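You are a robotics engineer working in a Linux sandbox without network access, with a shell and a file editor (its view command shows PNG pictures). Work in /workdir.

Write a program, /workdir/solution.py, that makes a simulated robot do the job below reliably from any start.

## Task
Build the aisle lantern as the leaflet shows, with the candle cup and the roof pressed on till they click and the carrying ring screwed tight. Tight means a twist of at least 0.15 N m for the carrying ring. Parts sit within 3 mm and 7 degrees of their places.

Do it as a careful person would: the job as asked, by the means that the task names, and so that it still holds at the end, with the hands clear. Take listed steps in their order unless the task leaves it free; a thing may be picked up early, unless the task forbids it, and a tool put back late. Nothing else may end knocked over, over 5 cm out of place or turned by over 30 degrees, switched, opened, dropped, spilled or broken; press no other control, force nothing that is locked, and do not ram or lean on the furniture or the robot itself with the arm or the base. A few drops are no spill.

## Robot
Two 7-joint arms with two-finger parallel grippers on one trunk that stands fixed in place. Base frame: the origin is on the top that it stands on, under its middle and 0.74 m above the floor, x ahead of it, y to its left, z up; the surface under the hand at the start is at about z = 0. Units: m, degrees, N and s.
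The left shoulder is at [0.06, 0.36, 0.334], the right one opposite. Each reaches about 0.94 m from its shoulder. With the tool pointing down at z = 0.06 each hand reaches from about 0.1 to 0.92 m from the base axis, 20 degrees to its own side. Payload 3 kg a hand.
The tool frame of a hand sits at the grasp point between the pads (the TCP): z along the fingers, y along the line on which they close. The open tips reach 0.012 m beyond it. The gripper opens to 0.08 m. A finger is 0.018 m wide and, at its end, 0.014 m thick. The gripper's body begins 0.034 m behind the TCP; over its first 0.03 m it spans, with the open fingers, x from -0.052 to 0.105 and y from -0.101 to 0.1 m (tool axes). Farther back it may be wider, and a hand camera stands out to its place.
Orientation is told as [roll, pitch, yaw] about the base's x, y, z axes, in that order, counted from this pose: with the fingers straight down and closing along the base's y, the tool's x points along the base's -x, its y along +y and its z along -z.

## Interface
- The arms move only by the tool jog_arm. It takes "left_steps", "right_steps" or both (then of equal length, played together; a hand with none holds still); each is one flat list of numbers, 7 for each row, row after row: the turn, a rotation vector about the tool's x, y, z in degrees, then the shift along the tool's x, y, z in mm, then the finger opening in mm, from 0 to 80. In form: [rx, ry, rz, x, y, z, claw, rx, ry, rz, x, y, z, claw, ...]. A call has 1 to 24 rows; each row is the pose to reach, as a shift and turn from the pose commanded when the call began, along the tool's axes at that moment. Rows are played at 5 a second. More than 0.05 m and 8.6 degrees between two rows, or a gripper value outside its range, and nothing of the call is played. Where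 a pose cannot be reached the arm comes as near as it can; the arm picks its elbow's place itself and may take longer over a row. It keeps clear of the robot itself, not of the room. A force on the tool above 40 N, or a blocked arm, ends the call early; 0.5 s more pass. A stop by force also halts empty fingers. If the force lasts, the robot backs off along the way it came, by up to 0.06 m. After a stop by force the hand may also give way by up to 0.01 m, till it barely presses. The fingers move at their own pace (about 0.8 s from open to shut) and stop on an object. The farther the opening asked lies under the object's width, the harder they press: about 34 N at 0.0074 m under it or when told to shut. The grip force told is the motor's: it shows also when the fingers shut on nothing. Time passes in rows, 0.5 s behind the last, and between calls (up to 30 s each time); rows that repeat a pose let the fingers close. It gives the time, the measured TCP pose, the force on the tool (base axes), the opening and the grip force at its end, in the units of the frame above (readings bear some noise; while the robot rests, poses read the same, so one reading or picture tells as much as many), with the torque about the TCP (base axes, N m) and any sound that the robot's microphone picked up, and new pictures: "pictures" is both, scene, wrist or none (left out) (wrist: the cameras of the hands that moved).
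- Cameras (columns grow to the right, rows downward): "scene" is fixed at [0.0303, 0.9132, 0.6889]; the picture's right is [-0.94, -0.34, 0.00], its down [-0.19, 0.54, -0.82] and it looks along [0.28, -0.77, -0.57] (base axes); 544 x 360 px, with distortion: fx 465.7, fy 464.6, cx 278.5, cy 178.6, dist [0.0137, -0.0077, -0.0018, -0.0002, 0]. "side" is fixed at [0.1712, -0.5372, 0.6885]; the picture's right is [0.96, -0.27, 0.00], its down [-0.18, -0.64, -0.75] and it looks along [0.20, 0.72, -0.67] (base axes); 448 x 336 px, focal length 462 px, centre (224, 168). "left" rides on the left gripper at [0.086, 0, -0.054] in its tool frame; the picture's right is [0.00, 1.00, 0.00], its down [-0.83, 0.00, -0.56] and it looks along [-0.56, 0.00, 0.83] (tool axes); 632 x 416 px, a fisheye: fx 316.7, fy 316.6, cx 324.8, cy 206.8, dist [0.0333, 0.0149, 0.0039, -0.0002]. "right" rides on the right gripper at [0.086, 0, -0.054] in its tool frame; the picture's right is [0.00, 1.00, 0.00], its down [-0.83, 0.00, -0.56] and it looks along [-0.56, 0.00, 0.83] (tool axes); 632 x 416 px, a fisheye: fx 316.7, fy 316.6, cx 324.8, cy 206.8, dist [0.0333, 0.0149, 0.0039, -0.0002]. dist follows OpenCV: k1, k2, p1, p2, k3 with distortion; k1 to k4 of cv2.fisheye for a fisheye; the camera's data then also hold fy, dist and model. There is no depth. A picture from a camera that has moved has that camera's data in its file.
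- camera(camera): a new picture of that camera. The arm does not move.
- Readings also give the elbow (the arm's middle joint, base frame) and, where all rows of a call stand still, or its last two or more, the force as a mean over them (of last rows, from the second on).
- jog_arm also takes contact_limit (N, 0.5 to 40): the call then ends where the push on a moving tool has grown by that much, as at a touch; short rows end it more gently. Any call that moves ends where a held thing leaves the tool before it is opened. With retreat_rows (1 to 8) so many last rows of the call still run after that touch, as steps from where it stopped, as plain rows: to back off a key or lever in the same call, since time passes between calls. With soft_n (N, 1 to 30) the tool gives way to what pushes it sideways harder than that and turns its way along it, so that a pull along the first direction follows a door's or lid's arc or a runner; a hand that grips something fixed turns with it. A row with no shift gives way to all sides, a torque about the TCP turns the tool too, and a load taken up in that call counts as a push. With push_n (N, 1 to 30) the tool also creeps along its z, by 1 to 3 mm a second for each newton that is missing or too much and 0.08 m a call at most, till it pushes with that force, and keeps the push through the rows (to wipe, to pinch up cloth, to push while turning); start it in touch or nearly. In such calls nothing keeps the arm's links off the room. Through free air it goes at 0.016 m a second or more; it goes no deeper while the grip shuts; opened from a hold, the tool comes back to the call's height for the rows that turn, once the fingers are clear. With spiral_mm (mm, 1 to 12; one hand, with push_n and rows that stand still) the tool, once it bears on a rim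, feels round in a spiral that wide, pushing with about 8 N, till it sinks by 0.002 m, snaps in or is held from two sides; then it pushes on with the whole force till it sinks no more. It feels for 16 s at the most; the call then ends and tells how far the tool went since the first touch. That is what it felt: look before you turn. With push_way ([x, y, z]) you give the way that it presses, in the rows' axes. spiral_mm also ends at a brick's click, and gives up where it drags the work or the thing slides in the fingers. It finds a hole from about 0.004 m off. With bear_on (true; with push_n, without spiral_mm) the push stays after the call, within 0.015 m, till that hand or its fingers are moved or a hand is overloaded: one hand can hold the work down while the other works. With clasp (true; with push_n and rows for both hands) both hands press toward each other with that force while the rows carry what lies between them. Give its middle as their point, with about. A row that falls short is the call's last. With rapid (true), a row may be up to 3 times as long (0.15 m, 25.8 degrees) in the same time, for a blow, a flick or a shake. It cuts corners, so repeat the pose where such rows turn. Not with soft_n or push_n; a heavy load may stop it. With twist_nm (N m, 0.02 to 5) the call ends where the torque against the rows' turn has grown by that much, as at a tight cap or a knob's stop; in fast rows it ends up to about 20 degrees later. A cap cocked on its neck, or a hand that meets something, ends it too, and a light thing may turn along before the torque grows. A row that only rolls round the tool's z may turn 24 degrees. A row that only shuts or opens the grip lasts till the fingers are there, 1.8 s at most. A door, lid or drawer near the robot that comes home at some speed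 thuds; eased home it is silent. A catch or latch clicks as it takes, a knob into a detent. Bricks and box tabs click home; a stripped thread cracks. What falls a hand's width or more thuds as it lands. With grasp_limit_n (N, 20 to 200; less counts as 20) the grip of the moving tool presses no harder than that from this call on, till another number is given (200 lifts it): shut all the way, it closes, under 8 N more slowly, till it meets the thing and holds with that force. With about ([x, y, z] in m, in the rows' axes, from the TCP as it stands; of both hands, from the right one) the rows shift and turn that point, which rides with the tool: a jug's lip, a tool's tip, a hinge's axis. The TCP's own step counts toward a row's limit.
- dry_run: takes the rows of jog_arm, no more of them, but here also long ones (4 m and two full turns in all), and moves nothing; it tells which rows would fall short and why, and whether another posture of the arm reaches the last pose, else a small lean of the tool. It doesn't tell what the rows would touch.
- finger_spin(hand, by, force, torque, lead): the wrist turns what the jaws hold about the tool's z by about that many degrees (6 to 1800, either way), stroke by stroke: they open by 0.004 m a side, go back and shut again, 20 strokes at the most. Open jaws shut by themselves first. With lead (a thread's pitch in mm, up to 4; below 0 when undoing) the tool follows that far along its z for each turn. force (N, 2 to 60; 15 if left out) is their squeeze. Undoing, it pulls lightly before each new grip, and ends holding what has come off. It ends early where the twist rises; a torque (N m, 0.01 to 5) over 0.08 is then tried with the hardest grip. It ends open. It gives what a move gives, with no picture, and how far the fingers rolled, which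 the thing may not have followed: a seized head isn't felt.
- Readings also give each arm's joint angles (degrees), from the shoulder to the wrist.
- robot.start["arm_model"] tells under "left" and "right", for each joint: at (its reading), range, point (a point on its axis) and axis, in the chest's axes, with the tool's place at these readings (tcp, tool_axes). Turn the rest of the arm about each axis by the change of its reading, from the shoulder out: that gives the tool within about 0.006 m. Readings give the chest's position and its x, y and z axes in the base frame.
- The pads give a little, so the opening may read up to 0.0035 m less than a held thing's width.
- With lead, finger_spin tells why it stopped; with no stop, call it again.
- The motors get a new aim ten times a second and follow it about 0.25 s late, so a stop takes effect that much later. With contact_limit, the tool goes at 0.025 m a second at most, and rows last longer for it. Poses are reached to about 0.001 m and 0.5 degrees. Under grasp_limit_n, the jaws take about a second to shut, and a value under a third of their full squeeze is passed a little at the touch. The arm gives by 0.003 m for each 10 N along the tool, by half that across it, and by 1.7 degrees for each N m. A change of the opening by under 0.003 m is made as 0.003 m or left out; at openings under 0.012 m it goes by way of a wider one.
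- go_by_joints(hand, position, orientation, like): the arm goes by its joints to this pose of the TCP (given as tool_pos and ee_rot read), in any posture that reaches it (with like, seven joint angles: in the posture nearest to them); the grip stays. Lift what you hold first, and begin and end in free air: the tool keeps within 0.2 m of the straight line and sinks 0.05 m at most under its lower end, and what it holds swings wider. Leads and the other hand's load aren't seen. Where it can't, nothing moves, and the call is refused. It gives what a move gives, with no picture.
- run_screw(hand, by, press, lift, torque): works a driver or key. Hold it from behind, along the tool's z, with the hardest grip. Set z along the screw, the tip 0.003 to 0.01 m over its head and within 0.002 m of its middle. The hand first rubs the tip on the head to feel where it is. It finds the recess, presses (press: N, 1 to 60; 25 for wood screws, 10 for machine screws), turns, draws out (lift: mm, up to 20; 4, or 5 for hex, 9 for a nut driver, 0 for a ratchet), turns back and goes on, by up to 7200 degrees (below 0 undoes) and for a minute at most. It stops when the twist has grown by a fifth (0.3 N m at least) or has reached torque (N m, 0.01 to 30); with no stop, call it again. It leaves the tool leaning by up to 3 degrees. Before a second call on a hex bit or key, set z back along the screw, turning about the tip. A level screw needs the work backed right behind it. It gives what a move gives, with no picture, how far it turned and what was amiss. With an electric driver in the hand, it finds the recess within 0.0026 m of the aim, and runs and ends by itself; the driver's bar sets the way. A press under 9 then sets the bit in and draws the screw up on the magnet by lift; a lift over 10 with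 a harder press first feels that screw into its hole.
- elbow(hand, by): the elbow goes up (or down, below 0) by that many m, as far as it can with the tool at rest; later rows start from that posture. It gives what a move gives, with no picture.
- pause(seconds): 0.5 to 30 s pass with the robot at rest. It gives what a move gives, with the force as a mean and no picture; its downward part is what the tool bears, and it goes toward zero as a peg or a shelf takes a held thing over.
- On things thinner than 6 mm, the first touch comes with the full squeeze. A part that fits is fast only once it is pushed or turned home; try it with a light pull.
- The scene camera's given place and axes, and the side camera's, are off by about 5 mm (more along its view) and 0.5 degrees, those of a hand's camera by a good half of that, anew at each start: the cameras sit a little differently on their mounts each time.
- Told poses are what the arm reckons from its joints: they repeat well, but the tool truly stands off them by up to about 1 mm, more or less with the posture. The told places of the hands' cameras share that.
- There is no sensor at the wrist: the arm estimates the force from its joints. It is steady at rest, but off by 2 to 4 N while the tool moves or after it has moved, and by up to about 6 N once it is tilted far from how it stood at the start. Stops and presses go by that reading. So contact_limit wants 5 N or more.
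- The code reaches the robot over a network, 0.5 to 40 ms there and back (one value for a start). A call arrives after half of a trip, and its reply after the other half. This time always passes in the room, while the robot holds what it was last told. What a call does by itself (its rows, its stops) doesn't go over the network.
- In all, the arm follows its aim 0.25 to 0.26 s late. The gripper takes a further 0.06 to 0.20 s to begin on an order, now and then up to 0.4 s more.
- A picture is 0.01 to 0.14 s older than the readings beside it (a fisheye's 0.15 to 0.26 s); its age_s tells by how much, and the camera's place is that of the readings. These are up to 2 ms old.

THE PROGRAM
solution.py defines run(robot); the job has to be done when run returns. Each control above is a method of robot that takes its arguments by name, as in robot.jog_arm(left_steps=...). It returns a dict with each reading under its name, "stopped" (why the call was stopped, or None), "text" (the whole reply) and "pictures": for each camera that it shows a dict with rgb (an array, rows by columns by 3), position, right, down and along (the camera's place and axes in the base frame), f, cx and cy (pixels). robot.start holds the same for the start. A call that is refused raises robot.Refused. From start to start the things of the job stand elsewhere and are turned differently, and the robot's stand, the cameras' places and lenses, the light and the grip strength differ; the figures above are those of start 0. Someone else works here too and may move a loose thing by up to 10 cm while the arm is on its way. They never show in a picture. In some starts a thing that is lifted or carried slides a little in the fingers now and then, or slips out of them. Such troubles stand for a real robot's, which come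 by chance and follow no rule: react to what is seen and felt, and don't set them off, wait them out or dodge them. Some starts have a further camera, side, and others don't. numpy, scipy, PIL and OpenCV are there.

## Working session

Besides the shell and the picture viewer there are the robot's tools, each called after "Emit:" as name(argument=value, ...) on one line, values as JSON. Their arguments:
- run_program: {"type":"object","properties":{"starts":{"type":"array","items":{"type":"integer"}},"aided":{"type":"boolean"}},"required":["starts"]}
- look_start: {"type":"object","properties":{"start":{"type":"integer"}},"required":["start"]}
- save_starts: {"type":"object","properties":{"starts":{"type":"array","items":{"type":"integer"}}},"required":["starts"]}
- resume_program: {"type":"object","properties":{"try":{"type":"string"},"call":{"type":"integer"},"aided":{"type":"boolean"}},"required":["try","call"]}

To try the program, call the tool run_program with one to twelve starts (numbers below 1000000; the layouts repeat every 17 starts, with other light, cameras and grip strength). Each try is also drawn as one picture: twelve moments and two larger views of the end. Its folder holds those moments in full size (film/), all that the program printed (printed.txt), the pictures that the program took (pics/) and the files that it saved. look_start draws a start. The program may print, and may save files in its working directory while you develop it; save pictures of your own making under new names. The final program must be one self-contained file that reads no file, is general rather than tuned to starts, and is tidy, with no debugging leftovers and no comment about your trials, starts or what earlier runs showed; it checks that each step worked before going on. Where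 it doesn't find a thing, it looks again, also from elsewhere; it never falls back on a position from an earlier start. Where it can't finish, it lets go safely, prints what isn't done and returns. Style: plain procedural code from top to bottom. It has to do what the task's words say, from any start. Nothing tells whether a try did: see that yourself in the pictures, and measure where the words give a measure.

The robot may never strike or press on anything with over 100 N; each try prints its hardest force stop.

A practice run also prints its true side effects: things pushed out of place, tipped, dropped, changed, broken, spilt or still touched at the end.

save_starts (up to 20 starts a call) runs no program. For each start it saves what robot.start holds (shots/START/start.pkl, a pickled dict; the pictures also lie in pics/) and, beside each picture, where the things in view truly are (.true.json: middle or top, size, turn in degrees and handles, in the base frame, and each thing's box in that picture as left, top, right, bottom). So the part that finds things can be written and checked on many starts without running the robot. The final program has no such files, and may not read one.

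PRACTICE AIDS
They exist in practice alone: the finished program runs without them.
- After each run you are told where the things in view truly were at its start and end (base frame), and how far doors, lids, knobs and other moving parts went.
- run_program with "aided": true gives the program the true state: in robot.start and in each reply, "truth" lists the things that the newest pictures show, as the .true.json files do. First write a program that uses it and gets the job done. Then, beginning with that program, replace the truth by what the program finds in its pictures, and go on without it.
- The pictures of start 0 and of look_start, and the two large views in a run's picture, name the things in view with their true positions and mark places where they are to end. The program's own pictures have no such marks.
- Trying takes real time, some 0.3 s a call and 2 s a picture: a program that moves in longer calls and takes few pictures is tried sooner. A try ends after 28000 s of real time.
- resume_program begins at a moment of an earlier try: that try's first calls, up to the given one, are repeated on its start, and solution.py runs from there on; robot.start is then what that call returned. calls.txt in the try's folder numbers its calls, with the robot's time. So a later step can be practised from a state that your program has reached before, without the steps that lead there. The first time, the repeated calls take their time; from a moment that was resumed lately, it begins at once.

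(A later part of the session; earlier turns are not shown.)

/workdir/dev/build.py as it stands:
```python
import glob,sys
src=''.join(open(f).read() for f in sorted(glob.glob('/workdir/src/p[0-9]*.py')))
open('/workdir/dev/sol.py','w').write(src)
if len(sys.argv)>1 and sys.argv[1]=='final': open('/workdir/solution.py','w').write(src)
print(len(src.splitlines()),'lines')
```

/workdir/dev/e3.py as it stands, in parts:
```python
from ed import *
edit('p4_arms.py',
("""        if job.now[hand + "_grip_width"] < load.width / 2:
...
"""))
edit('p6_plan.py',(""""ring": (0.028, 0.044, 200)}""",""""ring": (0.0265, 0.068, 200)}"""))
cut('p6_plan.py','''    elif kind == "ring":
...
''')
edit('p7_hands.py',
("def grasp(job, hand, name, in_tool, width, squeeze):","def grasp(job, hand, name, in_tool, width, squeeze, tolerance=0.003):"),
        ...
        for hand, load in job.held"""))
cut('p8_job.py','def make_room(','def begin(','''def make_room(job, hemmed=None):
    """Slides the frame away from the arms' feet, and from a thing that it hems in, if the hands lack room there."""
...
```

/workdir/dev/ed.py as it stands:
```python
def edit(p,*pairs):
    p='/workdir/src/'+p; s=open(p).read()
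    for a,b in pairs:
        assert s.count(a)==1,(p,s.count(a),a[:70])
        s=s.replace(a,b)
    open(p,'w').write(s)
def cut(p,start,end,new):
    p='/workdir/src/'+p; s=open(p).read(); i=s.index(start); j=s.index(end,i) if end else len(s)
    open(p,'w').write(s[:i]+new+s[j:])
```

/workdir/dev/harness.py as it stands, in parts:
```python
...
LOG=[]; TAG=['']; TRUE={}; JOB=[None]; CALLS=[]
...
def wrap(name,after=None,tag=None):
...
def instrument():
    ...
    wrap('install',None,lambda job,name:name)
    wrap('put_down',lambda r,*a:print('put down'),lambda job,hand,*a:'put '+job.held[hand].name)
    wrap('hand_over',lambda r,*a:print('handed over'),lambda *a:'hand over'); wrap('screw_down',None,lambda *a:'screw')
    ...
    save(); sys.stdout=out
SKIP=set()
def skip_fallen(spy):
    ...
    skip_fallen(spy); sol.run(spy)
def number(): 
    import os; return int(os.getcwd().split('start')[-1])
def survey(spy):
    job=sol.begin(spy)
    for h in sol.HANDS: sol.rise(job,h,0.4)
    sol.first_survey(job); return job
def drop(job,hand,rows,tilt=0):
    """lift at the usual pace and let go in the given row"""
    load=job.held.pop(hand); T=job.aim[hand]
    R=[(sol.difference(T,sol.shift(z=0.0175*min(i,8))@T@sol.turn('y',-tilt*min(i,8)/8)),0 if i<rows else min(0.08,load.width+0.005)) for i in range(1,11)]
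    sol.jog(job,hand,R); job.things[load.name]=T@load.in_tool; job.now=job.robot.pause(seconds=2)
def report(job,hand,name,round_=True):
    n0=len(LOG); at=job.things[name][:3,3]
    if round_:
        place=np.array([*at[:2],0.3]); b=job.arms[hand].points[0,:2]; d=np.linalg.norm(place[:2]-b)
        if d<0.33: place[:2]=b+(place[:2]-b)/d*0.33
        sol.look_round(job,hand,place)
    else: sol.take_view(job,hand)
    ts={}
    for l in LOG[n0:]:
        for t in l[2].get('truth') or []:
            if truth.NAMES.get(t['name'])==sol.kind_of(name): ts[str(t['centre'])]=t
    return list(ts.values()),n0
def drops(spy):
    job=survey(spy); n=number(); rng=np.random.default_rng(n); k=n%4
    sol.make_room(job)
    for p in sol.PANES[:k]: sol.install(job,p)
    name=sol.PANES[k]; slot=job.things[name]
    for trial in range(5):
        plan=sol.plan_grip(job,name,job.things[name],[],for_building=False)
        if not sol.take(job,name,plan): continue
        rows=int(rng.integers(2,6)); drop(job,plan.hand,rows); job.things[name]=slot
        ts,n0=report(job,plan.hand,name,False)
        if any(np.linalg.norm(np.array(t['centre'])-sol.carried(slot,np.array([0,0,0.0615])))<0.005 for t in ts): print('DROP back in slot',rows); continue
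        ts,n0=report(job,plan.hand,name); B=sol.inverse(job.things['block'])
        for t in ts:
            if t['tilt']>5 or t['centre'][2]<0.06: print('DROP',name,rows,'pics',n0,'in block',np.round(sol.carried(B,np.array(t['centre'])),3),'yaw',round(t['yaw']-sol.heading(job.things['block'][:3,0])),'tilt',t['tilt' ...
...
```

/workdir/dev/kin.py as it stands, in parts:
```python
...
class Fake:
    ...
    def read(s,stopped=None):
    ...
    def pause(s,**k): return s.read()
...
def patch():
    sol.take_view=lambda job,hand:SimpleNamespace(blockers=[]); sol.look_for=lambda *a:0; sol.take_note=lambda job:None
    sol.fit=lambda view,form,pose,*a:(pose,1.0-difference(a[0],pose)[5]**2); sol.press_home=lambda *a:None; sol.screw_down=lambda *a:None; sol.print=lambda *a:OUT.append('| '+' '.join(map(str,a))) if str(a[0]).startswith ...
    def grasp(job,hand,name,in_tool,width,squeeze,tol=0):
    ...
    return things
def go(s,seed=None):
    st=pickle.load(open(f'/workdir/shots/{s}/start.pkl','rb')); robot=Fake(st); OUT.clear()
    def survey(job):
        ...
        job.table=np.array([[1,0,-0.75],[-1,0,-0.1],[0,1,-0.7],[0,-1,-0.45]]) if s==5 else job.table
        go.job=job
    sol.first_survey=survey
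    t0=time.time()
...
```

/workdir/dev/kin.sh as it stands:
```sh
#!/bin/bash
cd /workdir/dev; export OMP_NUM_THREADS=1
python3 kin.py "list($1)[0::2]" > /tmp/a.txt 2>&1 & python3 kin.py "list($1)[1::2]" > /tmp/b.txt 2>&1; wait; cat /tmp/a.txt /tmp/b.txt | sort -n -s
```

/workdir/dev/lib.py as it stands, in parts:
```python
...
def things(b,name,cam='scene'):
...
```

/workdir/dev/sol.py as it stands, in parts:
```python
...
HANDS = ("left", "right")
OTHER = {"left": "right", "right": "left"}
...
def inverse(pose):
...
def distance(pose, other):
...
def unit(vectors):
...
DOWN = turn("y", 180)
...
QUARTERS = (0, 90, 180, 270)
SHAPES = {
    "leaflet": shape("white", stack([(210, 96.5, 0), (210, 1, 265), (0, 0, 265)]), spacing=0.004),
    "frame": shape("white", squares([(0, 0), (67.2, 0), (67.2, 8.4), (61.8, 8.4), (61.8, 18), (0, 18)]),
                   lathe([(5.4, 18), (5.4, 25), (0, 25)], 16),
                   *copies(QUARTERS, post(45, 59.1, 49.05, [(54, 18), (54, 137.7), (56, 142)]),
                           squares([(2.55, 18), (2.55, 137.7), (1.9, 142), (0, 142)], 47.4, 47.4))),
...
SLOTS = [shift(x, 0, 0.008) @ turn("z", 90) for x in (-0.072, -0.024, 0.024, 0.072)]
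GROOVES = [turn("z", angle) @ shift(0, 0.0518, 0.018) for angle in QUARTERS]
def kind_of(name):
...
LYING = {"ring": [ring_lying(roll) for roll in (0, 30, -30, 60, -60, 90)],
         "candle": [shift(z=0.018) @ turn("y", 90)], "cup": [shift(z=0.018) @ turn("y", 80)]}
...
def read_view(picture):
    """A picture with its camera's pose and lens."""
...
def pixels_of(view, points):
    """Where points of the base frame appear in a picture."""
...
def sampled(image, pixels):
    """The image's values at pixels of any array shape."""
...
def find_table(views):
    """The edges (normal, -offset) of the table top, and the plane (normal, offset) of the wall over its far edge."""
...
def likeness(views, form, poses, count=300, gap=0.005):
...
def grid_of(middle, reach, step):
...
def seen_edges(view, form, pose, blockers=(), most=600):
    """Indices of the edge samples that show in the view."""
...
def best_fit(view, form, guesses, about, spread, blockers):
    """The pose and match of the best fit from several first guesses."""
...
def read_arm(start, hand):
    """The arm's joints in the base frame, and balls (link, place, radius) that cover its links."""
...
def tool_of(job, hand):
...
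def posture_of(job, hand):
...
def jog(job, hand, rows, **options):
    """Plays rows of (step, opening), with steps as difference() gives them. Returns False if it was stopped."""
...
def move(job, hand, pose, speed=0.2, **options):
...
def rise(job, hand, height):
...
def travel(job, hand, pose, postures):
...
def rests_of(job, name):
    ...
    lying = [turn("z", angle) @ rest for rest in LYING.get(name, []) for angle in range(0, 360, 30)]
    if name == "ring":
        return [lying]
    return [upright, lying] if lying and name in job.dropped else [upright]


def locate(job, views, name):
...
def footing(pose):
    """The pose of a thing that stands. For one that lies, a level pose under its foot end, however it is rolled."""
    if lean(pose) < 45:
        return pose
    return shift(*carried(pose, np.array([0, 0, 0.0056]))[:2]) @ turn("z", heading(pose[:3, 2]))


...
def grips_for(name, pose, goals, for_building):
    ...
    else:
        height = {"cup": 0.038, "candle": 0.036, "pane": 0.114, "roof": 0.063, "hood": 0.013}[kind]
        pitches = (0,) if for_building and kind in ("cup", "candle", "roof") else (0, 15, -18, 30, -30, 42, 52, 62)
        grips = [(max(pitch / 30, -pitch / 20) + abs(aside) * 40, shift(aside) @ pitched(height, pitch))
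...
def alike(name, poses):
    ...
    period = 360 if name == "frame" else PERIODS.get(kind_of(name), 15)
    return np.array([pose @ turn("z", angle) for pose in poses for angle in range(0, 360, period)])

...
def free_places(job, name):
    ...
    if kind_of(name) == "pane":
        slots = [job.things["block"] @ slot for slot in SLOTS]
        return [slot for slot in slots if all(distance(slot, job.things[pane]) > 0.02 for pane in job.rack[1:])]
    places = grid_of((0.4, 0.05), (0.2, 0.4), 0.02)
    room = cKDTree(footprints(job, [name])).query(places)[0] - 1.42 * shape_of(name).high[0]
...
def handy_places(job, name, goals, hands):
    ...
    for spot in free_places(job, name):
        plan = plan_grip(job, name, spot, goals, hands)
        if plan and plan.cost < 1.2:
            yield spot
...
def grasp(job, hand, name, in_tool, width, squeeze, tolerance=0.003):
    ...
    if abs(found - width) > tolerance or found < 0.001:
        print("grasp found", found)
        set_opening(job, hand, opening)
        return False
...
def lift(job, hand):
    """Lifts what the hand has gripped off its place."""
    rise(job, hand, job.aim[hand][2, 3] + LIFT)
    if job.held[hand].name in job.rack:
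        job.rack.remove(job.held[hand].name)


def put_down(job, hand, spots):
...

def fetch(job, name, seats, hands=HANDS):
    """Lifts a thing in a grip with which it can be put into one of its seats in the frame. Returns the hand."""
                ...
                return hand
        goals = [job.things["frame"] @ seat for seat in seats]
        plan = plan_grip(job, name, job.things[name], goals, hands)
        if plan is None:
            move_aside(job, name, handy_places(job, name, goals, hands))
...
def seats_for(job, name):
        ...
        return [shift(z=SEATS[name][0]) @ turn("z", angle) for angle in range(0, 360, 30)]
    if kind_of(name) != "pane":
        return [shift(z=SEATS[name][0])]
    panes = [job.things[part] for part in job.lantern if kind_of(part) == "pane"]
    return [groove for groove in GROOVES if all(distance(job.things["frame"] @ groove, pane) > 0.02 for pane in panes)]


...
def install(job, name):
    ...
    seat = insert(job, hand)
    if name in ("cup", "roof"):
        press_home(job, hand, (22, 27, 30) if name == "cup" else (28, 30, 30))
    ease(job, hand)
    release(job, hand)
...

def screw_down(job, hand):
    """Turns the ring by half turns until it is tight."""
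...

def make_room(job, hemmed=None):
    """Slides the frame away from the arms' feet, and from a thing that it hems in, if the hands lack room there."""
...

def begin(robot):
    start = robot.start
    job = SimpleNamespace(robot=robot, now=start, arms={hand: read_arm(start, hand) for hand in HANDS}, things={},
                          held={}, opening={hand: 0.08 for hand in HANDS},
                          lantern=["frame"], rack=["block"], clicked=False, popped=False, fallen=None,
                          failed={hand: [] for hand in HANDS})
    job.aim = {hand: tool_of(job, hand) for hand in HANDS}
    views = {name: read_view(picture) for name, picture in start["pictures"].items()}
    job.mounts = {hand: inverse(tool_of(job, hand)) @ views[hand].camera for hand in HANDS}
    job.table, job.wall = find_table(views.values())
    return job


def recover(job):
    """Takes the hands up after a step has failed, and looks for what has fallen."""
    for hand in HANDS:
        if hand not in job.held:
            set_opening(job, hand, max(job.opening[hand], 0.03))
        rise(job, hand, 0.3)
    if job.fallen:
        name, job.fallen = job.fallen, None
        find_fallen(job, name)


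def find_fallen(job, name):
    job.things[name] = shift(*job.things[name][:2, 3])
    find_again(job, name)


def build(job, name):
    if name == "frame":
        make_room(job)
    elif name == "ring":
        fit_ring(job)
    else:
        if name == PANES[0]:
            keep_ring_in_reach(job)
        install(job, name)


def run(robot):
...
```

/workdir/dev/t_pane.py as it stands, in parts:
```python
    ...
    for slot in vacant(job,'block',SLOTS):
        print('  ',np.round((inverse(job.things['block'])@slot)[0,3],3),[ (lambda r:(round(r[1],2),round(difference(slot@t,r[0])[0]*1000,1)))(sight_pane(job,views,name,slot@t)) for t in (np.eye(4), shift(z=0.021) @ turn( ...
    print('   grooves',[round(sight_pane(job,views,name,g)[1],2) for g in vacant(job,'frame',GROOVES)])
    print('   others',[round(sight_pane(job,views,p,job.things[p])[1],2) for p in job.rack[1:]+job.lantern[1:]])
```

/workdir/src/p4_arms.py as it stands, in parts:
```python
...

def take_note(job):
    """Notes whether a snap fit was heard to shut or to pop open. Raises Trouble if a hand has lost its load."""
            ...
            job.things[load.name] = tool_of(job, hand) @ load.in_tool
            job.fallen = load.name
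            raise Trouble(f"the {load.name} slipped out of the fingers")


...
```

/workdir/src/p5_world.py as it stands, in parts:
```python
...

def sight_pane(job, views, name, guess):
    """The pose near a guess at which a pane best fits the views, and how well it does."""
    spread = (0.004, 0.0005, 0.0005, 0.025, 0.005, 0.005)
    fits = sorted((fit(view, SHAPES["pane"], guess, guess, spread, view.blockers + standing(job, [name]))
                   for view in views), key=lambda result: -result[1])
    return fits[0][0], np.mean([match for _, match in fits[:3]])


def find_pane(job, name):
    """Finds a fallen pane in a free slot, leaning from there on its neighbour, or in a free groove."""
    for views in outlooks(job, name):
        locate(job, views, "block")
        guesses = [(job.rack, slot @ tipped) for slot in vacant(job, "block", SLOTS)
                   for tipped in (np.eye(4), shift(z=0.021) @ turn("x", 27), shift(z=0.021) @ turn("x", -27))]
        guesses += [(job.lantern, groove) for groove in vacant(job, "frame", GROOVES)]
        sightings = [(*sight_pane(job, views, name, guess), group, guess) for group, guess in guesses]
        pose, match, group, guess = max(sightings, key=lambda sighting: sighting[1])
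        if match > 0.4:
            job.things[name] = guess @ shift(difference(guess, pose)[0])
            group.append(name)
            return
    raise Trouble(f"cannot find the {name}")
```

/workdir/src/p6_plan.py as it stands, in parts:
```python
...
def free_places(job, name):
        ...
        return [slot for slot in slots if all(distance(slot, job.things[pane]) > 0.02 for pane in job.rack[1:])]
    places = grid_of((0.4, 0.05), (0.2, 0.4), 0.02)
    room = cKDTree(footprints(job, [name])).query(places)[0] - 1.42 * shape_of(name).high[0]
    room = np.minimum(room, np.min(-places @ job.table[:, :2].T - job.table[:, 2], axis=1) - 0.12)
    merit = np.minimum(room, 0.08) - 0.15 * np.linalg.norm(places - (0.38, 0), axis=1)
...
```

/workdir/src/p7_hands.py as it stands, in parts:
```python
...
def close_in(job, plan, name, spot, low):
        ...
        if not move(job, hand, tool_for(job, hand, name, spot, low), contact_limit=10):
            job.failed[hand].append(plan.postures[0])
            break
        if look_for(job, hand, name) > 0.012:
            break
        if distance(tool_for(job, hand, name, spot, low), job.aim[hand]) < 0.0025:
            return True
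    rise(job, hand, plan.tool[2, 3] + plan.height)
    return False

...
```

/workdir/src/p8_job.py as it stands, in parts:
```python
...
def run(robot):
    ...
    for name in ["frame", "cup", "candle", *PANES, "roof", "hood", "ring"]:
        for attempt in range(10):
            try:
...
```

```bash
cd /workdir/dev; python3 - <<'EOF'
from ed import *
cut('p5_world.py','def sight_pane(',None,'''def sight_pane(job, views, name, guess):
    """How well a pane at about that pose explains the views, and its pose with the slide along its foot measured."""
    form, others = SHAPES["pane"], standing(job, [name])
    sightings = [(0, 0, 100)]
    for view in views:
        pose, match = best_fit(view, form, [guess @ turn("x", tilt) for tilt in (0, -2, 2)], guess,
                               (0.004, 0.0005, 0.0005, 0.015, 0.005, 0.005), view.blockers + others)
        sightings.append((match + likeness([view], form, pose[None], gap=0.004)[0], difference(guess, pose)[0],
                          len(seen_edges(view, form, guess, view.blockers + others))))
    sightings = np.array(sightings)
    score, slide = np.average(sightings[:, :2], axis=0, weights=sightings[:, 2])
    return score, guess @ shift(slide)


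def find_pane(job, name):
    """Finds a fallen pane in a free slot, leaning from there on its neighbour, or in a free groove."""
    for views in outlooks(job, name):
        locate(job, views, "block")
        guesses = [(job.rack, slot @ tipped) for slot in vacant(job, "block", SLOTS)
                   for tipped in (np.eye(4), shift(z=0.021) @ turn("x", 27), shift(z=0.021) @ turn("x", -27))]
        guesses += [(job.lantern, groove) for groove in vacant(job, "frame", GROOVES)]
        score, pose, group = max(((*sight_pane(job, views, name, guess), group) for group, guess in guesses),
                                 key=lambda sighting: sighting[0])
        if score > 0.6:
            job.things[name] = pose
            group.append(name)
            return
    raise Trouble(f"cannot find the {name}")
''')
EOF
python3 build.py; sed -i 's/(round(r\[1\],2),round(difference(slot@t,r\[0\])\[0\]\*1000,1))/(round(r[0],2),round(difference(slot@t,r[1])[0]*1000,1))/; s/name,g)\[1\]/name,g)[0]/; s/job.things\[p\])\[1\]/job.things[p])[0]/' t_pane.py; export OMP_NUM_THREADS=1; python3 t_pane.py 2>&1 | sed 's/np.float64//g; s/[()]//g'
cat > t_lying.py <<'EOF'
from t_pane import *
import time
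for run,idx,name in (('025_start45',range(36,40),'candle'),('025_start48',range(32,36),'candle'),('025_start37',range(28,32),'candle'),('025_start43',range(32,36),'candle'),('025_start36',range(37,39),'candle'),('025_start36',range(31,35),'cup'),('025_start48',range(26,30),'cup'),('025_start44',range(32,36),'cup'),('025_start45',range(42,46),'cup'),('025_start44',range(26,30),'cup')):
    job,views,L=views_at(run,idx); job.dropped={name}; t0=time.time()
    job.things[name]=shift(*job.things[name][:2,3]); ok=locate(job,views,name); P=job.things[name]
    tr=[t for i in idx for t in L[i][2]['truth'] if truth.NAMES.get(t['name'])==name][:1]
    c=carried(P,np.array([0,0,0.026 if name=='candle' else 0.024]))
    print(run,name,ok,'centre',np.round(c,3),'lean',round(lean(P)),'head',round(heading(P[:3,2])),[(t['centre'],t['yaw'],t['tilt']) for t in tr],round(time.time()-t0,1))
    if name=='candle' and lies(P):
        wick = np.array([(0, y, z) for y in np.arange(-2, 2.1, 0.5) for z in np.arange(50, 54.1, 0.5)]) / 1000
        for way in (P,P@shift(z=0.0492) @ turn("x", 180)): print('    ',[round(float(sampled(v.maps['white'],pixels_of(v,carried(way,wick)))[:,0].max()),2) for v in views])
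EOF
python3 t_lying.py
```

```text
1835 lines
025_start37 True [ 0.0002 -0.0001 -0.      0.     -0.      0.0023]
   -0.072 [0.23, 0.1, 0.26, -0.9, 0.1, 0.3]
   -0.024 [0.38, -0.1, 1.07, -1.8, 0.34, -0.6]
   grooves [0.34, 0.34, 0.16]
   others [0.53, 0.97, 0.89]
025_start44 True [-0.0001  0.0001  0.      0.      0.     -0.0005]
   -0.072 [0.42, -0.6, 1.1, -2.8, 0.2, -0.2]
   grooves [0.36, 0.38, 0.29, 0.26]
   others [0.32, 0.92, 1.03]
025_start48 True [-0.0007  0.0002  0.      0.      0.     -0.0012]
   -0.072 [0.35, -1.1, 1.21, -1.4, 0.12, -0.4]
   grooves [0.26, 0.25, 0.33, 0.38]
   others [0.51, 0.97, 1.14]
025_start43 True [-0.     -0.0001  0.     -0.      0.      0.0025]
   -0.072 [0.09, -0.5, 0.27, 0.1, 0.06, -0.8]
   -0.024 [0.2, 1.2, 0.2, 0.8, 0.12, -1.4]
   0.024 [0.13, -0.4, 0.23, -0.3, 0.19, 0.6]
   0.072 [0.26, 0.6, 0.2, -0.6, 0.23, 0.4]
   grooves [0.21]
   others [0.57, 0.89, 0.79]
025_start36 True [-0.0002 -0.0006  0.      0.      0.     -0.0018]
   -0.072 [0.82, -0.8, 0.59, 0.3, 0.31, -0.0]
   grooves [0.29, 0.33, 0.31, 0.32]
   others [0.95, 0.96, 1.02]
025_start45 True [-0.0017  0.001  -0.     -0.      0.     -0.0039]
   -0.072 [0.12, -1.9, 0.74, 0.2, 0.08, 1.1]
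   -0.024 [0.81, 0.6, 0.53, -1.3, 0.07, -1.2]
   grooves [0.35, 0.24, 0.31]
   others [0.74, 0.88, 0.94]
025_start45 candle True centre [0.445 0.085 0.018] lean 90 head -33 [([0.444, 0.085, 0.018], -123.0, 90)] 1.0
     [1.0, 0.0, 0.0, 0.0]
     [0.0, 0.09, 0.0, 0.1]
025_start48 candle True centre [0.373 0.34  0.018] lean 90 head 2 [([0.371, 0.341, 0.018], 92.0, 90)] 1.1
     [1.0, 1.0, 1.0, 1.0]
     [0.32, 1.0, 0.0, 0.0]
025_start37 candle True centre [0.503 0.044 0.018] lean 90 head -17 [([0.508, 0.044, 0.028], 53.0, 60)] 1.0
     [0.07, 0.28, 0.0, 0.0]
     [0.0, 0.0, 0.0, 0.0]
025_start43 candle True centre [0.236 0.281 0.026] lean 0 head 90 [([0.236, 0.281, 0.026], -180.0, 0)] 1.1
025_start36 candle True centre [0.217 0.278 0.026] lean 0 head 67 [([0.217, 0.278, 0.026], -42.0, 0)] 0.6
025_start36 cup True centre [0.496 0.216 0.022] lean 80 head 2 [([0.495, 0.214, 0.021], 94.0, 80)] 1.3
025_start48 cup True centre [0.534 0.168 0.022] lean 80 head 56 [([0.533, 0.169, 0.021], -63.0, 77)] 1.4
025_start44 cup True centre [0.422 0.01  0.022] lean 80 head -56 [([0.42, 0.01, 0.021], -160.0, 80)] 1.0
025_start45 cup True centre [0.221 0.227 0.022] lean 80 head 90 [([0.221, 0.226, 0.021], 177.0, 80)] 0.9
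025_start44 cup True centre [0.466 0.132 0.024] lean 0 head -34 [([0.466, 0.132, 0.024], -72.0, 0)] 1.1
```

```bash
cd /workdir/dev; python3 - <<'EOF'
from ed import *
edit('p5_world.py',('''        guesses = [(job.rack, slot @ tipped) for slot in vacant(job, "block", SLOTS)
                   for tipped in (np.eye(4), shift(z=0.021) @ turn("x", 27), shift(z=0.021) @ turn("x", -27))]
''','''        slots = vacant(job, "block", SLOTS)
        guesses = [(job.rack, slot) for slot in slots]
        guesses += [(job.rack, slot @ shift(z=0.021) @ turn("x", -27 * side)) for slot in slots for side in (-1, 1)
                    if any(distance(slot @ shift(0, 0.048 * side), job.things[pane]) < 0.02 for pane in job.rack[1:])]
'''))
edit('p6_plan.py',('''    if lean(pose) < 45:
        return pose
''','''    if not lies(pose):
        return pose
'''),
('''    else:
        height = {"cup": 0.038''','''    elif lies(pose):
        # Only a steeply slanted hand stays off the table both while the thing lies and once it stands.
        grips = [(0, shift(-0.001, 0, 0.04) @ turn("yz", (66, 180)) @ DOWN), (0.2, shift(-0.005, 0, 0.043) @ turn("y", -38) @ DOWN)]
        grips += [(0.4 + abs(pitch) / 40, shift(-0.002, 0, 0.034) @ turn("zy", (yaw, -90)) @ turn("y", pitch) @ DOWN)
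                  for yaw in (0, 180) for pitch in (0, 15, 30)]
        grips = [] if for_building else grips
    else:
        height = {"cup": 0.038'''),
('''    return np.array([pose @ turn("z", angle) for pose in poses for angle in range(0, 360, period)])''',
'''    return np.array([pose @ turn("z", angle) for pose in poses for angle in range(0, 360, 360 if lies(pose) else period)])'''),
('''        slots = [job.things["block"] @ slot for slot in SLOTS]
        return [slot for slot in slots if all(distance(slot, job.things[pane]) > 0.02 for pane in job.rack[1:])]
''','''        return vacant(job, "block", SLOTS)
'''),
('''    if name == "ring":
        rest = turn("z", -heading(job.things[name][:3, 2])) @ shift(*-job.things[name][:2, 3]) @ job.things[name]
        return [shift(*place) @ turn("z", yaw) @ rest for place in chosen[:5] for yaw in QUARTERS]
    return [shift(*place) for place in chosen[:8]]
''','''    pose = job.things[name]
    upright = [shift(*place) for place in chosen[:8] if name != "ring"]
    rest = turn("z", -heading(pose[:3, 2])) @ shift(*-pose[:2, 3]) @ pose
    return upright + [shift(*place) @ turn("z", yaw) @ rest for place in chosen[:5] for yaw in QUARTERS if lies(pose)]
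'''),
('''        plan = plan_grip(job, name, spot, goals, hands)
        if plan and plan.cost < 1.2:''','''        if lies(spot) and name != "ring":
            plan = plan_grip(job, name, spot, [footing(spot)], for_building=False)
        else:
            plan = plan_grip(job, name, spot, goals, hands)
        if plan and plan.cost < 1.2:'''))
edit('p7_hands.py',('''        print("grasp found", found)
''',''),
('''    rise(job, hand, job.aim[hand][2, 3] + LIFT)
    if job.held[hand].name in job.rack:
        job.rack.remove(job.held[hand].name)
''','''    if job.held[hand].name in job.rack:
        job.rack.remove(job.held[hand].name)
    rise(job, hand, job.aim[hand][2, 3] + LIFT)
'''),
('''def fetch(job''','''def right_pane(job, name):
    """Sweeps a pane that leans on its neighbour upright, with the fingertips just over the other panes, and lifts
    it unless it drops back into its slot."""
    leaning = job.things[name]
    upright = shift(*leaning[:3, 3]) @ turn("z", heading(leaning[:3, 0]))
    plan = plan_grip(imagined(job, [], **{name: upright}), name, upright, [], for_building=False)
    if plan is None:
        raise Trouble(f"the hands cannot get at the {name}")
    hand = plan.hand
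    last = shift(z=0.134 + 0.012 * abs(plan.tool[2, 2]) + 0.009 * abs(plan.tool[2, 0]) - plan.tool[2, 3]) @ plan.tool
    first = inverse(leaning) @ shift(*0.045 * unit(leaning[:2, 2])) @ last
    set_opening(job, hand, 0.06)
    if close_in(job, plan, name, first, 0.04):
        change = job.things[name] @ inverse(leaning)
        job.dropped.add(name)
        if move(job, hand, tool_for(job, hand, name, first), contact_limit=8):
            step = difference(job.aim[hand], change @ last)
            jog(job, hand, [(step * part, 0.06 - 0.046 * part) for part in np.minimum(np.arange(1, 21) / 16, 1)], contact_limit=8)
            job.things[name] = change @ upright
            if grasp(job, hand, name, inverse(job.aim[hand]) @ change @ plan.pose, *GRIPPED["pane"][::2]):
                job.held[hand].opening = GRIPPED["pane"][1]
                lift(job, hand)
                return
        rise(job, hand, 0.3)
        job.rack.remove(name)
        find_pane(job, name)


def fetch(job'''),
('''        goals = [job.things["frame"] @ seat for seat in seats]
        plan = plan_grip(job, name, job.things[name], goals, hands)
''','''        if name in PANES and lean(job.things[name]) > 10:
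            right_pane(job, name)
            continue
        goals = [job.things["frame"] @ seat for seat in seats]
        plan = plan_grip(job, name, job.things[name], goals, hands)
'''),('''        job.dropped.add(name)
''',''))
edit('p8_job.py',('''    if kind_of(name) != "pane":
        return [shift(z=SEATS[name][0])]
    panes = [job.things[part] for part in job.lantern if kind_of(part) == "pane"]
    return [groove for groove in GROOVES if all(distance(job.things["frame"] @ groove, pane) > 0.02 for pane in panes)]
''','''    if name in PANES:
        return [inverse(job.things["frame"]) @ groove for groove in vacant(job, "frame", GROOVES)]
    return [shift(z=SEATS[name][0])]
'''),
('''    if name in ("cup", "roof"):
        press_home(job, hand, (22, 27, 30) if name == "cup" else (28, 30, 30))
''','''    if name in ("cup", "roof") or job.popped and name not in PANES:
        press_home(job, hand, (28, 30, 30) if name in ("roof", "hood") else (22, 27, 30))
'''))
cut('p8_job.py','def screw_down(','def make_room(','''def reach_loop(job):
    """Has a hand stand open over the ring on the stud. Returns the hand and the wrist rolls that it can turn through."""
    ring = job.things["ring"]
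    for hand in sorted(HANDS, key=lambda hand: distance(job.aim[hand], ring)):
        postures = plan_screwing(job, hand)
        if postures is not None and distance(job.aim[hand], ring @ LOOP_GRIP) < 0.01:
            return hand, postures[:, 6]
        plan = best_reach(job, hand, "ring", np.array([ring, ring @ turn("z", 180)]), LOOP_GRIP, 0.08)
        if postures is not None and plan:
            set_opening(job, hand, 0.06)
            travel(job, hand, shift(z=0.08) @ plan.tool, plan.postures)
            return hand, postures[:, 6]
    raise Trouble("no hand can get at the ring's loop")


def screw_down(job):
    """Turns the ring on the stud by half turns until it is tight."""
    hand, roll = reach_loop(job)
    way = np.sign(roll[-1] - roll[0])
    sink = 0.0015
    for _ in range(16):
        if (posture_of(job, hand)[6] - roll[0]) * way > 180:
            jog(job, hand, [(np.radians([0, 0, 0, 0, 0, -22.5 * min(row, 8)]), 0.06) for row in range(1, 10)])
        moved = look_for(job, hand, "roof")
        if np.isinf(moved):
            raise Trouble("the lantern has moved")
        if moved > 0.006:
            # The lantern turns along with the ring unless it is pressed harder on the table.
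            sink = 0.0035
        grip_loop(job, hand, max(0.215, 0.219 - 0.00125 * job.screwed / 360))
        if job.popped:
            push(job, hand, 28)
            ease(job, hand)
        job.screwed += twist(job, hand, min(180, (roll[-1] - posture_of(job, hand)[6]) * way), sink, 24, twist_nm=0.45)
        stopped = job.now["stopped"]
        if stopped:
            job.screwed += twist(job, hand, 5, sink, 6)
        force = job.now[hand + "_ft_force"]
        torque = let_go_of_ring(job, hand)
        print("stroke", round(job.screwed), bool(stopped), force, round(torque, 2))
        if torque > 0.3 and job.screwed > 800:
            rise(job, hand, 0.36)
            return
    raise Trouble("the ring does not get tight")


def set_ring_on(job):
    """Fetches the ring, takes it by its loop and sets it on the stud."""
    givers = [OTHER[hand] for hand in HANDS if plan_screwing(job, hand) is not None]
    hand = fetch(job, "ring", [], givers)
    if job.held[hand].width > 0.015:
        hand_over(job, hand)
        hand = OTHER[hand]
    insert(job, hand)
    ease(job, hand)
    let_go_of_ring(job, hand)
    job.lantern.append("ring")


''')
cut('p8_job.py','def begin(',None,'''def begin(robot):
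    start = robot.start
    job = SimpleNamespace(robot=robot, now=start, arms={hand: read_arm(start, hand) for hand in HANDS}, things={},
                          held={}, opening={hand: 0.08 for hand in HANDS}, failed={hand: [] for hand in HANDS},
                          lantern=["frame"], rack=["block"], clicked=False, popped=False, screwed=0,
                          fallen=None, dropped=set())
    job.aim = {hand: tool_of(job, hand) for hand in HANDS}
    views = {name: read_view(picture) for name, picture in start["pictures"].items()}
    job.mounts = {hand: inverse(tool_of(job, hand)) @ views[hand].camera for hand in HANDS}
    job.table, job.wall = find_table(views.values())
    return job


def find_fallen(job, name):
    """Finds a thing that has slipped out of the fingers."""
    if name in PANES:
        find_pane(job, name)
        return
    pose, frame = job.things[name], job.things["frame"]
    over_seat = np.linalg.norm(pose[:2, 3] - frame[:2, 3]) < 0.01
    job.things[name] = shift(*pose[:2, 3], over_seat * SEATS[name][0]) @ turn("z", heading(pose[:3, 0]))
    job.dropped.add(name)
    find_again(job, name)


def clear_hands(job):
    """Takes the hands up, with the fingers open unless they hold a loose part."""
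    for hand in HANDS:
        if hand in job.held and job.held[hand].name in job.lantern:
            release(job, hand)
        if hand not in job.held:
            set_opening(job, hand, max(job.opening[hand], 0.03))
        rise(job, hand, 0.31)


def do_step(job, step):
    if job.fallen:
        find_fallen(job, job.fallen)
        job.fallen = None
    if step == "survey":
        for hand in HANDS:
            rise(job, hand, 0.4)
        first_survey(job)
    elif step == "frame":
        make_room(job)
    elif step == "ring":
        set_ring_on(job)
    elif step == "screwing":
        screw_down(job)
    elif step not in job.lantern:
        if step == PANES[0]:
            keep_ring_in_reach(job)
        install(job, step)


def persist(job, step):
    """Tries a step until it works, eight times at the most. Returns whether it did."""
    for attempt in range(8):
        try:
            if attempt:
                clear_hands(job)
            do_step(job, step)
            return True
        except (Trouble, job.robot.Refused) as trouble:
            print(f"{step}: {trouble}")
    return False


def let_go_safely(job):
    """Puts down what the hands hold, if need be on what lies under them, and takes them up."""
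    for hand in HANDS:
        with suppress(Trouble, job.robot.Refused):
            clear_hands(job)
            if hand in job.held:
                put_down(job, hand, free_places(job, job.held[hand].name))
        with suppress(Trouble, job.robot.Refused):
            if hand in job.held:
                move(job, hand, shift(z=-job.aim[hand][2, 3]) @ job.aim[hand], contact_limit=6)
                release(job, hand)
            clear_hands(job)


def run(robot):
    job = begin(robot)
    steps = ["survey", "frame", "cup", "candle", *PANES, "roof", "hood", "ring", "screwing"]
    for index, step in enumerate(steps):
        if not persist(job, step):
            let_go_safely(job)
            print("Not done:", ", ".join(steps[index:]))
            return
    print("Not done: the roof has come unclicked" if job.popped else "The lantern is built.")
''')
EOF
python3 build.py; python3 - <<'EOF'
from sol import *
for name in('candle','cup'):
  P=LYING[name][0]
  for e,g in grips_for(name,P,[],False):
    T=P@g; print(name,round(e,2),'TCP',np.round(T[:3,3],4),'z',np.round(T[:3,2],2),'x',np.round(T[:3,0],2),'| upright z',np.round(g[:3,2],2),'x',np.round(g[:3,0],2))
EOF
```

```text
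1922 lines
candle 0 TCP [0.04  0.    0.019] z [-0.41 -0.   -0.91] x [ 0.91 -0.   -0.41] | upright z [ 0.91 -0.   -0.41] x [ 0.41 -0.    0.91]
candle 0.2 TCP [0.043 0.    0.023] z [-0.79  0.   -0.62] x [-0.62  0.    0.79] | upright z [ 0.62  0.   -0.79] x [-0.79  0.   -0.62]
candle 0.4 TCP [0.034 0.    0.02 ] z [ 0.  0. -1.] x [-1.  0. -0.] | upright z [ 1.  0. -0.] x [-0.  0. -1.]
candle 0.4 TCP [0.034 0.    0.02 ] z [-0.  0. -1.] x [ 1. -0. -0.] | upright z [ 1.  0. -0.] x [ 0. -0.  1.]
candle 0.78 TCP [0.034 0.    0.02 ] z [-0.26  0.   -0.97] x [-0.97  0.    0.26] | upright z [ 0.97  0.   -0.26] x [-0.26  0.   -0.97]
candle 0.78 TCP [0.034 0.    0.02 ] z [ 0.26 -0.   -0.97] x [ 0.97 -0.    0.26] | upright z [ 0.97 -0.    0.26] x [-0.26 -0.    0.97]
candle 1.15 TCP [0.034 0.    0.02 ] z [-0.5   0.   -0.87] x [-0.87  0.    0.5 ] | upright z [ 0.87  0.   -0.5 ] x [-0.5   0.   -0.87]
candle 1.15 TCP [0.034 0.    0.02 ] z [ 0.5  -0.   -0.87] x [ 0.87 -0.    0.5 ] | upright z [ 0.87 -0.    0.5 ] x [-0.5  -0.    0.87]
cup 0 TCP [0.0392 0.     0.0259] z [-0.24 -0.   -0.97] x [ 0.97 -0.   -0.24] | upright z [ 0.91 -0.   -0.41] x [ 0.41 -0.    0.91]
cup 0.2 TCP [0.0415 0.     0.0304] z [-0.67  0.   -0.74] x [-0.74  0.    0.67] | upright z [ 0.62  0.   -0.79] x [-0.79  0.   -0.62]
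cup 0.4 TCP [0.0331 0.     0.0259] z [ 0.17  0.   -0.98] x [-0.98  0.   -0.17] | upright z [ 1.  0. -0.] x [-0.  0. -1.]
cup 0.4 TCP [0.0331 0.     0.0259] z [ 0.17  0.   -0.98] x [ 0.98 -0.    0.17] | upright z [ 1.  0. -0.] x [ 0. -0.  1.]
cup 0.78 TCP [0.0331 0.     0.0259] z [-0.09  0.   -1.  ] x [-1.    0.    0.09] | upright z [ 0.97  0.   -0.26] x [-0.26  0.   -0.97]
cup 0.78 TCP [0.0331 0.     0.0259] z [ 0.42 -0.   -0.91] x [ 0.91 -0.    0.42] | upright z [ 0.97 -0.    0.26] x [-0.26 -0.    0.97]
cup 1.15 TCP [0.0331 0.     0.0259] z [-0.34  0.   -0.94] x [-0.94  0.    0.34] | upright z [ 0.87  0.   -0.5 ] x [-0.5   0.   -0.87]
cup 1.15 TCP [0.0331 0.     0.0259] z [ 0.64 -0.   -0.77] x [ 0.77 -0.    0.64] | upright z [ 0.87 -0.    0.5 ] x [-0.5  -0.    0.87]
```

```bash
cd /workdir/dev; python3 - <<'EOF'
from ed import *
edit('p4_arms.py',('''            job.fallen = load.name
            raise Trouble(f"the {load.name} slipped out of the fingers")
''','''            lose(job, load.name, "slipped out of the fingers")
'''),('''def take_note(job):''','''def lose(job, name, how):
    """Breaks off the step so that a thing is sought anew."""
    if name in job.rack:
        job.rack.remove(name)
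    job.fallen = name
    raise Trouble(f"the {name} {how}")


def take_note(job):'''))
edit('p7_hands.py',('''        rise(job, hand, 0.3)
        job.rack.remove(name)
        find_pane(job, name)
''','''        lose(job, name, "did not stay between the fingers")
'''),
('''    job.failed[hand].append(plan.postures[0])
    rise(job, hand, plan.tool[2, 3] + plan.height)
    return False


def lift''','''    job.failed[hand].append(plan.postures[0])
    rise(job, hand, plan.tool[2, 3] + plan.height)
    if name != "frame":
        lose(job, name, "was not where the fingers sought it")
    return False


def lift'''),
('''    if job.held[hand].name in job.rack:
        job.rack.remove(job.held[hand].name)
    rise(job, hand, job.aim[hand][2, 3] + LIFT)
''','''    rise(job, hand, job.aim[hand][2, 3] + LIFT)
    if job.held[hand].name in job.rack:
        job.rack.remove(job.held[hand].name)
'''))
edit('p6_plan.py',('''    places = grid_of((0.4, 0.05), (0.2, 0.4), 0.02)
    room = cKDTree(footprints(job, [name])).query(places)[0] - 1.42 * shape_of(name).high[0]
''','''    pose, size = job.things[name], shape_of(name).high
    places = grid_of((0.4, 0.05), (0.2, 0.4), 0.02)
    room = cKDTree(footprints(job, [name])).query(places)[0] - (size[2] if lies(pose) else 1.42 * size[0])
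'''),('''    pose = job.things[name]
    upright = [shift''','''    upright = [shift'''))
edit('p8_job.py',('eight times at the most','ten times at the most'),('for attempt in range(8):','for attempt in range(10):'))
s=open('harness.py').read()
s=s[:s.index('SKIP=set()')]+'''def number(): 
    import os; return int(os.getcwd().split('start')[-1])
def survey(spy):
    job=sol.begin(spy); sol.persist(job,'survey'); return job
def drop(job,hand,rows,tilt=0,aside=np.zeros(3),roll=0):
    """lift at the usual pace and let go in the given row"""
    load=job.held.pop(hand); T=job.aim[hand]
    R=[(sol.difference(T,sol.shift(*aside*(i>=2))@sol.shift(z=0.0175*min(i,8))@T@sol.turn('yx',(-tilt*min(i,8)/8,roll*min(i,8)/8))),0 if i<rows else min(0.08,load.width+0.005)) for i in range(1,11)]
    sol.jog(job,hand,R); job.things[load.name]=T@load.in_tool; job.now=job.robot.pause(seconds=2)
    sol.lose(job,load.name,'was dropped on purpose')
def true_state(name):
    out={}
    for l in LOG[-4:]:
        for t in l[2].get('truth') or []:
            if truth.NAMES.get(t['name'])==sol.kind_of(name) and (t['tilt']>5 or name not in sol.PANES): out[str(t['centre'])]=(t['centre'],t['yaw'],t['tilt'])
    return list(out.values())
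def tumble(spy,steps=('frame','cup','candle','pane 1','pane 2')):
    job=survey(spy); rng=np.random.default_rng(number()); lift=sol.lift; count={}
    def bad_lift(job,hand):
        name=job.held[hand].name; n=count.get(name,0)
        tipped=sol.lean(job.things[name])>10
        if tipped: count[name]=9
        if n>=3 or tipped or name not in steps: return lift(job,hand)
        count[name]=n+1
        if name in sol.PANES:
            nb=min((p for p in job.rack[1:] if p!=name),key=lambda p:sol.distance(job.things[p],job.things[name]))
            drop(job,hand,int(rng.integers(4,7)),aside=-sol.unit(job.things[nb][:3,3]-job.things[name][:3,3])*0.0008*(n+1))
        else: drop(job,hand,int(rng.integers(6,8)),50+5*n)
    sol.lift=bad_lift
    wrap('find_fallen',lambda r,job,name:print('FOUND',name,'lean',round(sol.lean(job.things[name])),'at',np.round(sol.carried(job.things[name],(sol.shape_of(name).low+sol.shape_of(name).high)/2),3),'head',round(sol.heading(job.things[name][:3,2])),true_state(name)))
    for step in steps:
        n=0
        def once(job,step,f=sol.do_step):
            f(job,step)
        if not sol.persist(job,step): print('GAVE UP',step,true_state(step)); break
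'''
s=s.replace("wrap('put_down'","wrap('right_pane',lambda r,*a:print('righted'),lambda job,name:'right '+name)\n    wrap('put_down'")
open('harness.py','w').write(s)
EOF
python3 build.py; cat stub.py build.py; ./kin.sh "range(17)" | cut -c1-200
```

```text
1929 lines
import sys
sys.path.insert(0,'/workdir/dev')
import harness
def run(robot): harness.main(robot)
import glob,sys
src=''.join(open(f).read() for f in sorted(glob.glob('/workdir/src/p[0-9]*.py')))
open('/workdir/dev/sol.py','w').write(src)
if len(sys.argv)>1 and sys.argv[1]=='final': open('/workdir/solution.py','w').write(src)
print(len(src.splitlines()),'lines')
0  fr:r-0.1/-0 cu:r0.5/-0 ca:r1.9/-0 pa:r0.9/-0 pa:r0.9/-0 pa:r0.9/-0 pa:l1.9/15 ro:l1.3/30 > ro:r0.1/-0 ho:r0.2/-0 ri:l2.3/-18 > ri:r0.1/-0 (22s)
1  cu:r0.5/-0 ca:r0.6/-0 pa:r0.9/-0 pa:r0.9/-0 pa:l1.0/-0 pa:l0.2/-0 ro:r0.8/-0 ho:l0.6/-0 ri:r1.7/15 > ri:r0.0/-0 (15s)
2  cu:r0.5/-0 ca:r1.5/-0 fr:l0.1/-0 pa:l0.9/-0 pa:l0.9/-0 pa:l0.9/-0 pa:l0.2/-0 ro:r0.3/-0 ho:l1.2/15 ri:r2.9/30 > ri:r0.2/-0 (16s)
3  cu:r1.6/-18 > cu:l0.6/-0 ca:l0.8/-0 pa:l0.9/-0 pa:l0.9/-0 pa:l0.9/-0 pa:l0.2/-0 ro:l0.6/-0 ho:l0.3/-0 ri:r2.5/30 > ri:r0.0/-0 (22s)
4  fr:l-0.1/-0 cu:r3.2/42 > cu:r0.6/-0 ca:r1.9/-0 pa:r0.9/-0 pa:r0.9/-0 pa:r0.9/-0 pa:r0.2/-0 ro:r0.0/-0 ho:l0.3/-0 ri:r4.7/-18 > ri:l0.1/-0 (53s)
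5  cu:l4.2/62 > cu:r0.6/-0 fr:r-0.2/-0 ca:r1.9/30 > ca:r0.7/-0 pa:r0.9/-0 pa:r0.9/-0 pa:r0.9/-0 pa:r0.3/-0 ro:l1.0/-0 ho:r0.3/-0 ri:l0.5/-0 (35s)
6  fr:r0.2/-0 cu:r0.7/-0 ca:l2.5/52 > ca:r0.7/-0 pa:r0.9/-0 pa:r1.0/-0 pa:r1.7/15 pa:l2.4/15 ro:l0.8/15 > ro:r0.8/-0 ho:r1.2/15 ri:l1.5/-18 > ri:l0.0/-0 (36s)
7  cu:r0.5/-0 ca:l1.2/-0 pa:l0.9/-0 pa:l0.9/-0 pa:r1.0/-0 pa:r0.2/-0 ro:r0.8/15 > ro:r0.1/-0 ho:r0.3/-0 ri:r0.3/-0 (10s)
8  cu:r1.6/-0 ca:r0.7/-0 pa:r0.9/-0 pa:r0.9/-0 pa:r0.9/-0 pa:r0.3/-0 ro:r0.0/-0 ho:l0.4/-0 ri:r1.1/-18 > ri:r0.1/-0 (13s)
9  cu:r1.7/-18 > cu:r0.5/-0 ca:r1.0/-0 pa:r0.9/-0 pa:r0.9/-0 pa:l1.0/-0 pa:l0.2/-0 ro:l1.6/30 > ro:l0.1/-0 ho:r0.4/-0 ri:r0.3/-0 (12s)
10  fr:r-0.2/-0 cu:r0.5/-0 ca:r1.2/15 > ca:r0.7/-0 pa:r0.9/-0 pa:r0.9/-0 pa:r1.1/-0 pa:r0.6/-0 ro:l0.2/-0 > ro:r0.7/-0 ho:r0.8/15 ri:l0.9/-0 (22s)
11  fr:r-0.2/-0 cu:r0.6/-0 ca:r0.6/-0 pa:r0.9/-0 pa:r0.9/-0 pa:r0.9/-0 pa:r0.2/-0 ro:r0.1/-0 ho:r0.3/-0 ri:r3.2/15 > ri:l0.1/-0 (23s)
12  cu:r1.6/-18 > cu:r0.5/-0 ca:r1.0/-0 pa:r0.9/-0 pa:r0.9/-0 pa:l1.0/-0 pa:r1.1/15 ro:r0.1/-0 ho:l0.7/-0 ri:r1.0/15 > ri:r0.0/-0 (21s)
13  fr:r-0.1/-0 cu:r0.6/-0 ca:l0.9/15 > ca:r0.7/-0 pa:r0.9/-0 pa:r0.9/-0 pa:r0.9/-0 pa:r0.9/15 ro:l1.9/42 > ro:r0.1/-0 ho:r1.0/15 ri:l0.3/-0 (22s)
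14  cu:r1.0/-0 ca:r0.7/-0 pa:r0.9/-0 pa:r0.9/-0 pa:l1.0/-0 pa:l1.6/15 ro:l0.4/-0 ho:r0.4/-0 ri:r2.6/-18 > ri:r0.1/-0 (21s)
15  cu:r0.7/-0 ca:r1.7/-18 > ca:r0.7/-0 pa:r0.9/-0 pa:r0.9/-0 pa:r0.9/-0 pa:r0.5/-0 ro:l1.6/30 > ro:l0.9/-0 ho:r0.8/-0 ri:r0.3/-0 (21s)
16  fr:r-0.2/-0 cu:r1.2/15 > cu:r0.5/-0 ca:r0.7/-0 pa:r1.0/-0 pa:r1.9/-0 pa:l2.2/-0 pa:l1.7/15 ro:l0.2/-0 > ro:r0.1/-0 ho:r0.6/-0 ri:l1.4/15 > ri:r0.1/-0 (30s)
```

```bash
cd /workdir/dev; python3 - <<'EOF'
s=open('kin.py').read()
s=s.replace("def go(s,seed=None):","def go(s,seed=None,lying=None):")
s=s.replace("        go.job=job\n","""        if lying:
            rng=np.random.default_rng(s)
            for name in('candle','cup'):
                for _ in range(100):
                    P=shift(*job.things[name][:2,3]+rng.normal(size=2)*0.02)@turn('z',rng.uniform(0,360))@LYING[name][0]
                    if cKDTree(footprints(job,[name])).query(carried(P,shape_of(name).shell)[:,:2])[0].min()>0.008: job.things[name]=P; break
        go.job=job
""")
s=s.replace("    t0=time.time()\n","    t0=time.time()\n    if lying: sol.PANES=[]; sol.do_step=lambda job,step,f=DO: f(job,step) if step in('survey','frame') else install(job,step) if step in('cup','candle') else None\n")
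s=s.replace("OUT=[]\n","OUT=[]; DO=sol.do_step\n")
s=s.replace("if str(a[0]).startswith('Not') else None","if ':' in str(a[0]) else None")
s=s.replace("sol.screw_down=lambda *a:None","sol.screw_down=lambda job:sol.reach_loop(job)")
open('kin.py','w').write(s)
EOF
./kin.sh "[(s,None,1) for s in range(17)]" | cut -c1-220
```

```text
Still running in the background as job /tmp/bash_jobs.1000/b46e88079f11 (pid 6699).
```

```bash
cat /tmp/a.txt /tmp/b.txt | cut -c1-260
```

```text
0  fr:r-0.2/-0 ho:r0.2/-0 > ca:r1.5/-24 > ho:r0.2/-0 > ho:r0.0/-0 > ho:r0.0/-0 > ho:r0.0/-0 > ho:r0.0/-0 > ho:r0.0/-0 > ho:r0.0/-0 > ho:r0.0/-0 > ho:r0.0/-0 > ho:r0.0/-0 > | cup: cannot get hold of the cup ho:r0.0/-0 > ho:r0.0/-0 > ho:r0.0/-0 > ho:r0.0/-0 > ho
2  cu:l2.7/40 > cu:r1.2/-14 > cu:r0.6/-0 fr:r0.0/-0 ca:r1.5/-24 > ca:l1.1/-0 (58s)
4  fr:l-0.1/-0 ca:r2.3/15 > | cup: the hands cannot get at the cup | cup: the hands cannot get at the cup | cup: the hands cannot get at the cup | cup: the hands cannot get at the cup | cup: the hands cannot get at the cup | cup: the hands cannot get at the cu
6  fr:r0.2/-0 ho:r1.0/15 > ho:l0.1/-0 > ho:l0.0/-0 > ho:l0.0/-0 > ho:l0.0/-0 > ho:l0.0/-0 > ho:l0.0/-0 > ho:l0.0/-0 > ho:l0.0/-0 > ho:l0.0/-0 > ho:l0.0/-0 > ho:l0.0/-0 > | cup: cannot get hold of the cup ho:l0.0/-0 > ho:l0.0/-0 > ho:l0.0/-0 > ho:l0.0/-0 > ho:l
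8  cu:l1.4/42 > cu:r0.6/-0 ca:r1.1/15 > ca:r2.3/52 > ca:r0.7/-0 (58s)
10  fr:r-0.2/-0 ho:l0.7/15 > | cup: the hands cannot get at the cup | cup: the hands cannot get at the cup | cup: the hands cannot get at the cup | cup: the hands cannot get at the cup | cup: the hands cannot get at the cup | cup: the hands cannot get at the c
1  cu:r0.6/-10 > cu:r1.0/-14 > cu:r0.6/-0 ca:r1.7/15 > ca:r1.5/-24 > ca:r0.7/-0 (78s)
3  ro:r0.1/-0 > ro:r0.0/-0 > ro:r0.0/-0 > ro:r0.0/-0 > ro:r0.0/-0 > ro:r0.0/-0 > ro:r0.0/-0 > ro:r0.0/-0 > ro:r0.0/-0 > ro:r0.0/-0 > ro:r0.0/-0 > ro:r0.0/-0 > | cup: cannot get hold of the cup ro:r0.0/-0 > ro:r0.0/-0 > ro:r0.0/-0 > ro:r0.0/-0 > ro:r0.0/-0 > ro
5  ho:r0.3/-0 > fr:l-0.0/-0 ro:l0.6/15 > | cup: the hands cannot get at the candle | cup: the hands cannot get at the candle | cup: the hands cannot get at the candle | cup: the hands cannot get at the candle | cup: the hands cannot get at the candle | cup: th
7  cu:r1.4/5 > cu:r1.2/-14 > cu:r0.5/-0 ca:l2.8/-24 > ca:l0.7/-0 (50s)
9  cu:r2.4/-14 > cu:r0.6/-0 ca:r0.8/-0 > ca:l1.5/-24 > ca:r0.7/-0 (64s)
11  fr:r-0.2/-0 ro:r0.1/-0 > ri:l4.3/42 > fr:l0.1/-0 cu:l1.7/42 > cu:r0.6/-0 ca:r0.6/-0 > ca:l2.3/52 > ca:l0.8/-0 (129s)
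13  fr:r-0.1/-0 cu:l1.7/42 > cu:r0.6/-0 ca:r0.9/-0 > ca:l1.5/-24 > ca:r0.7/-0 (77s)
```

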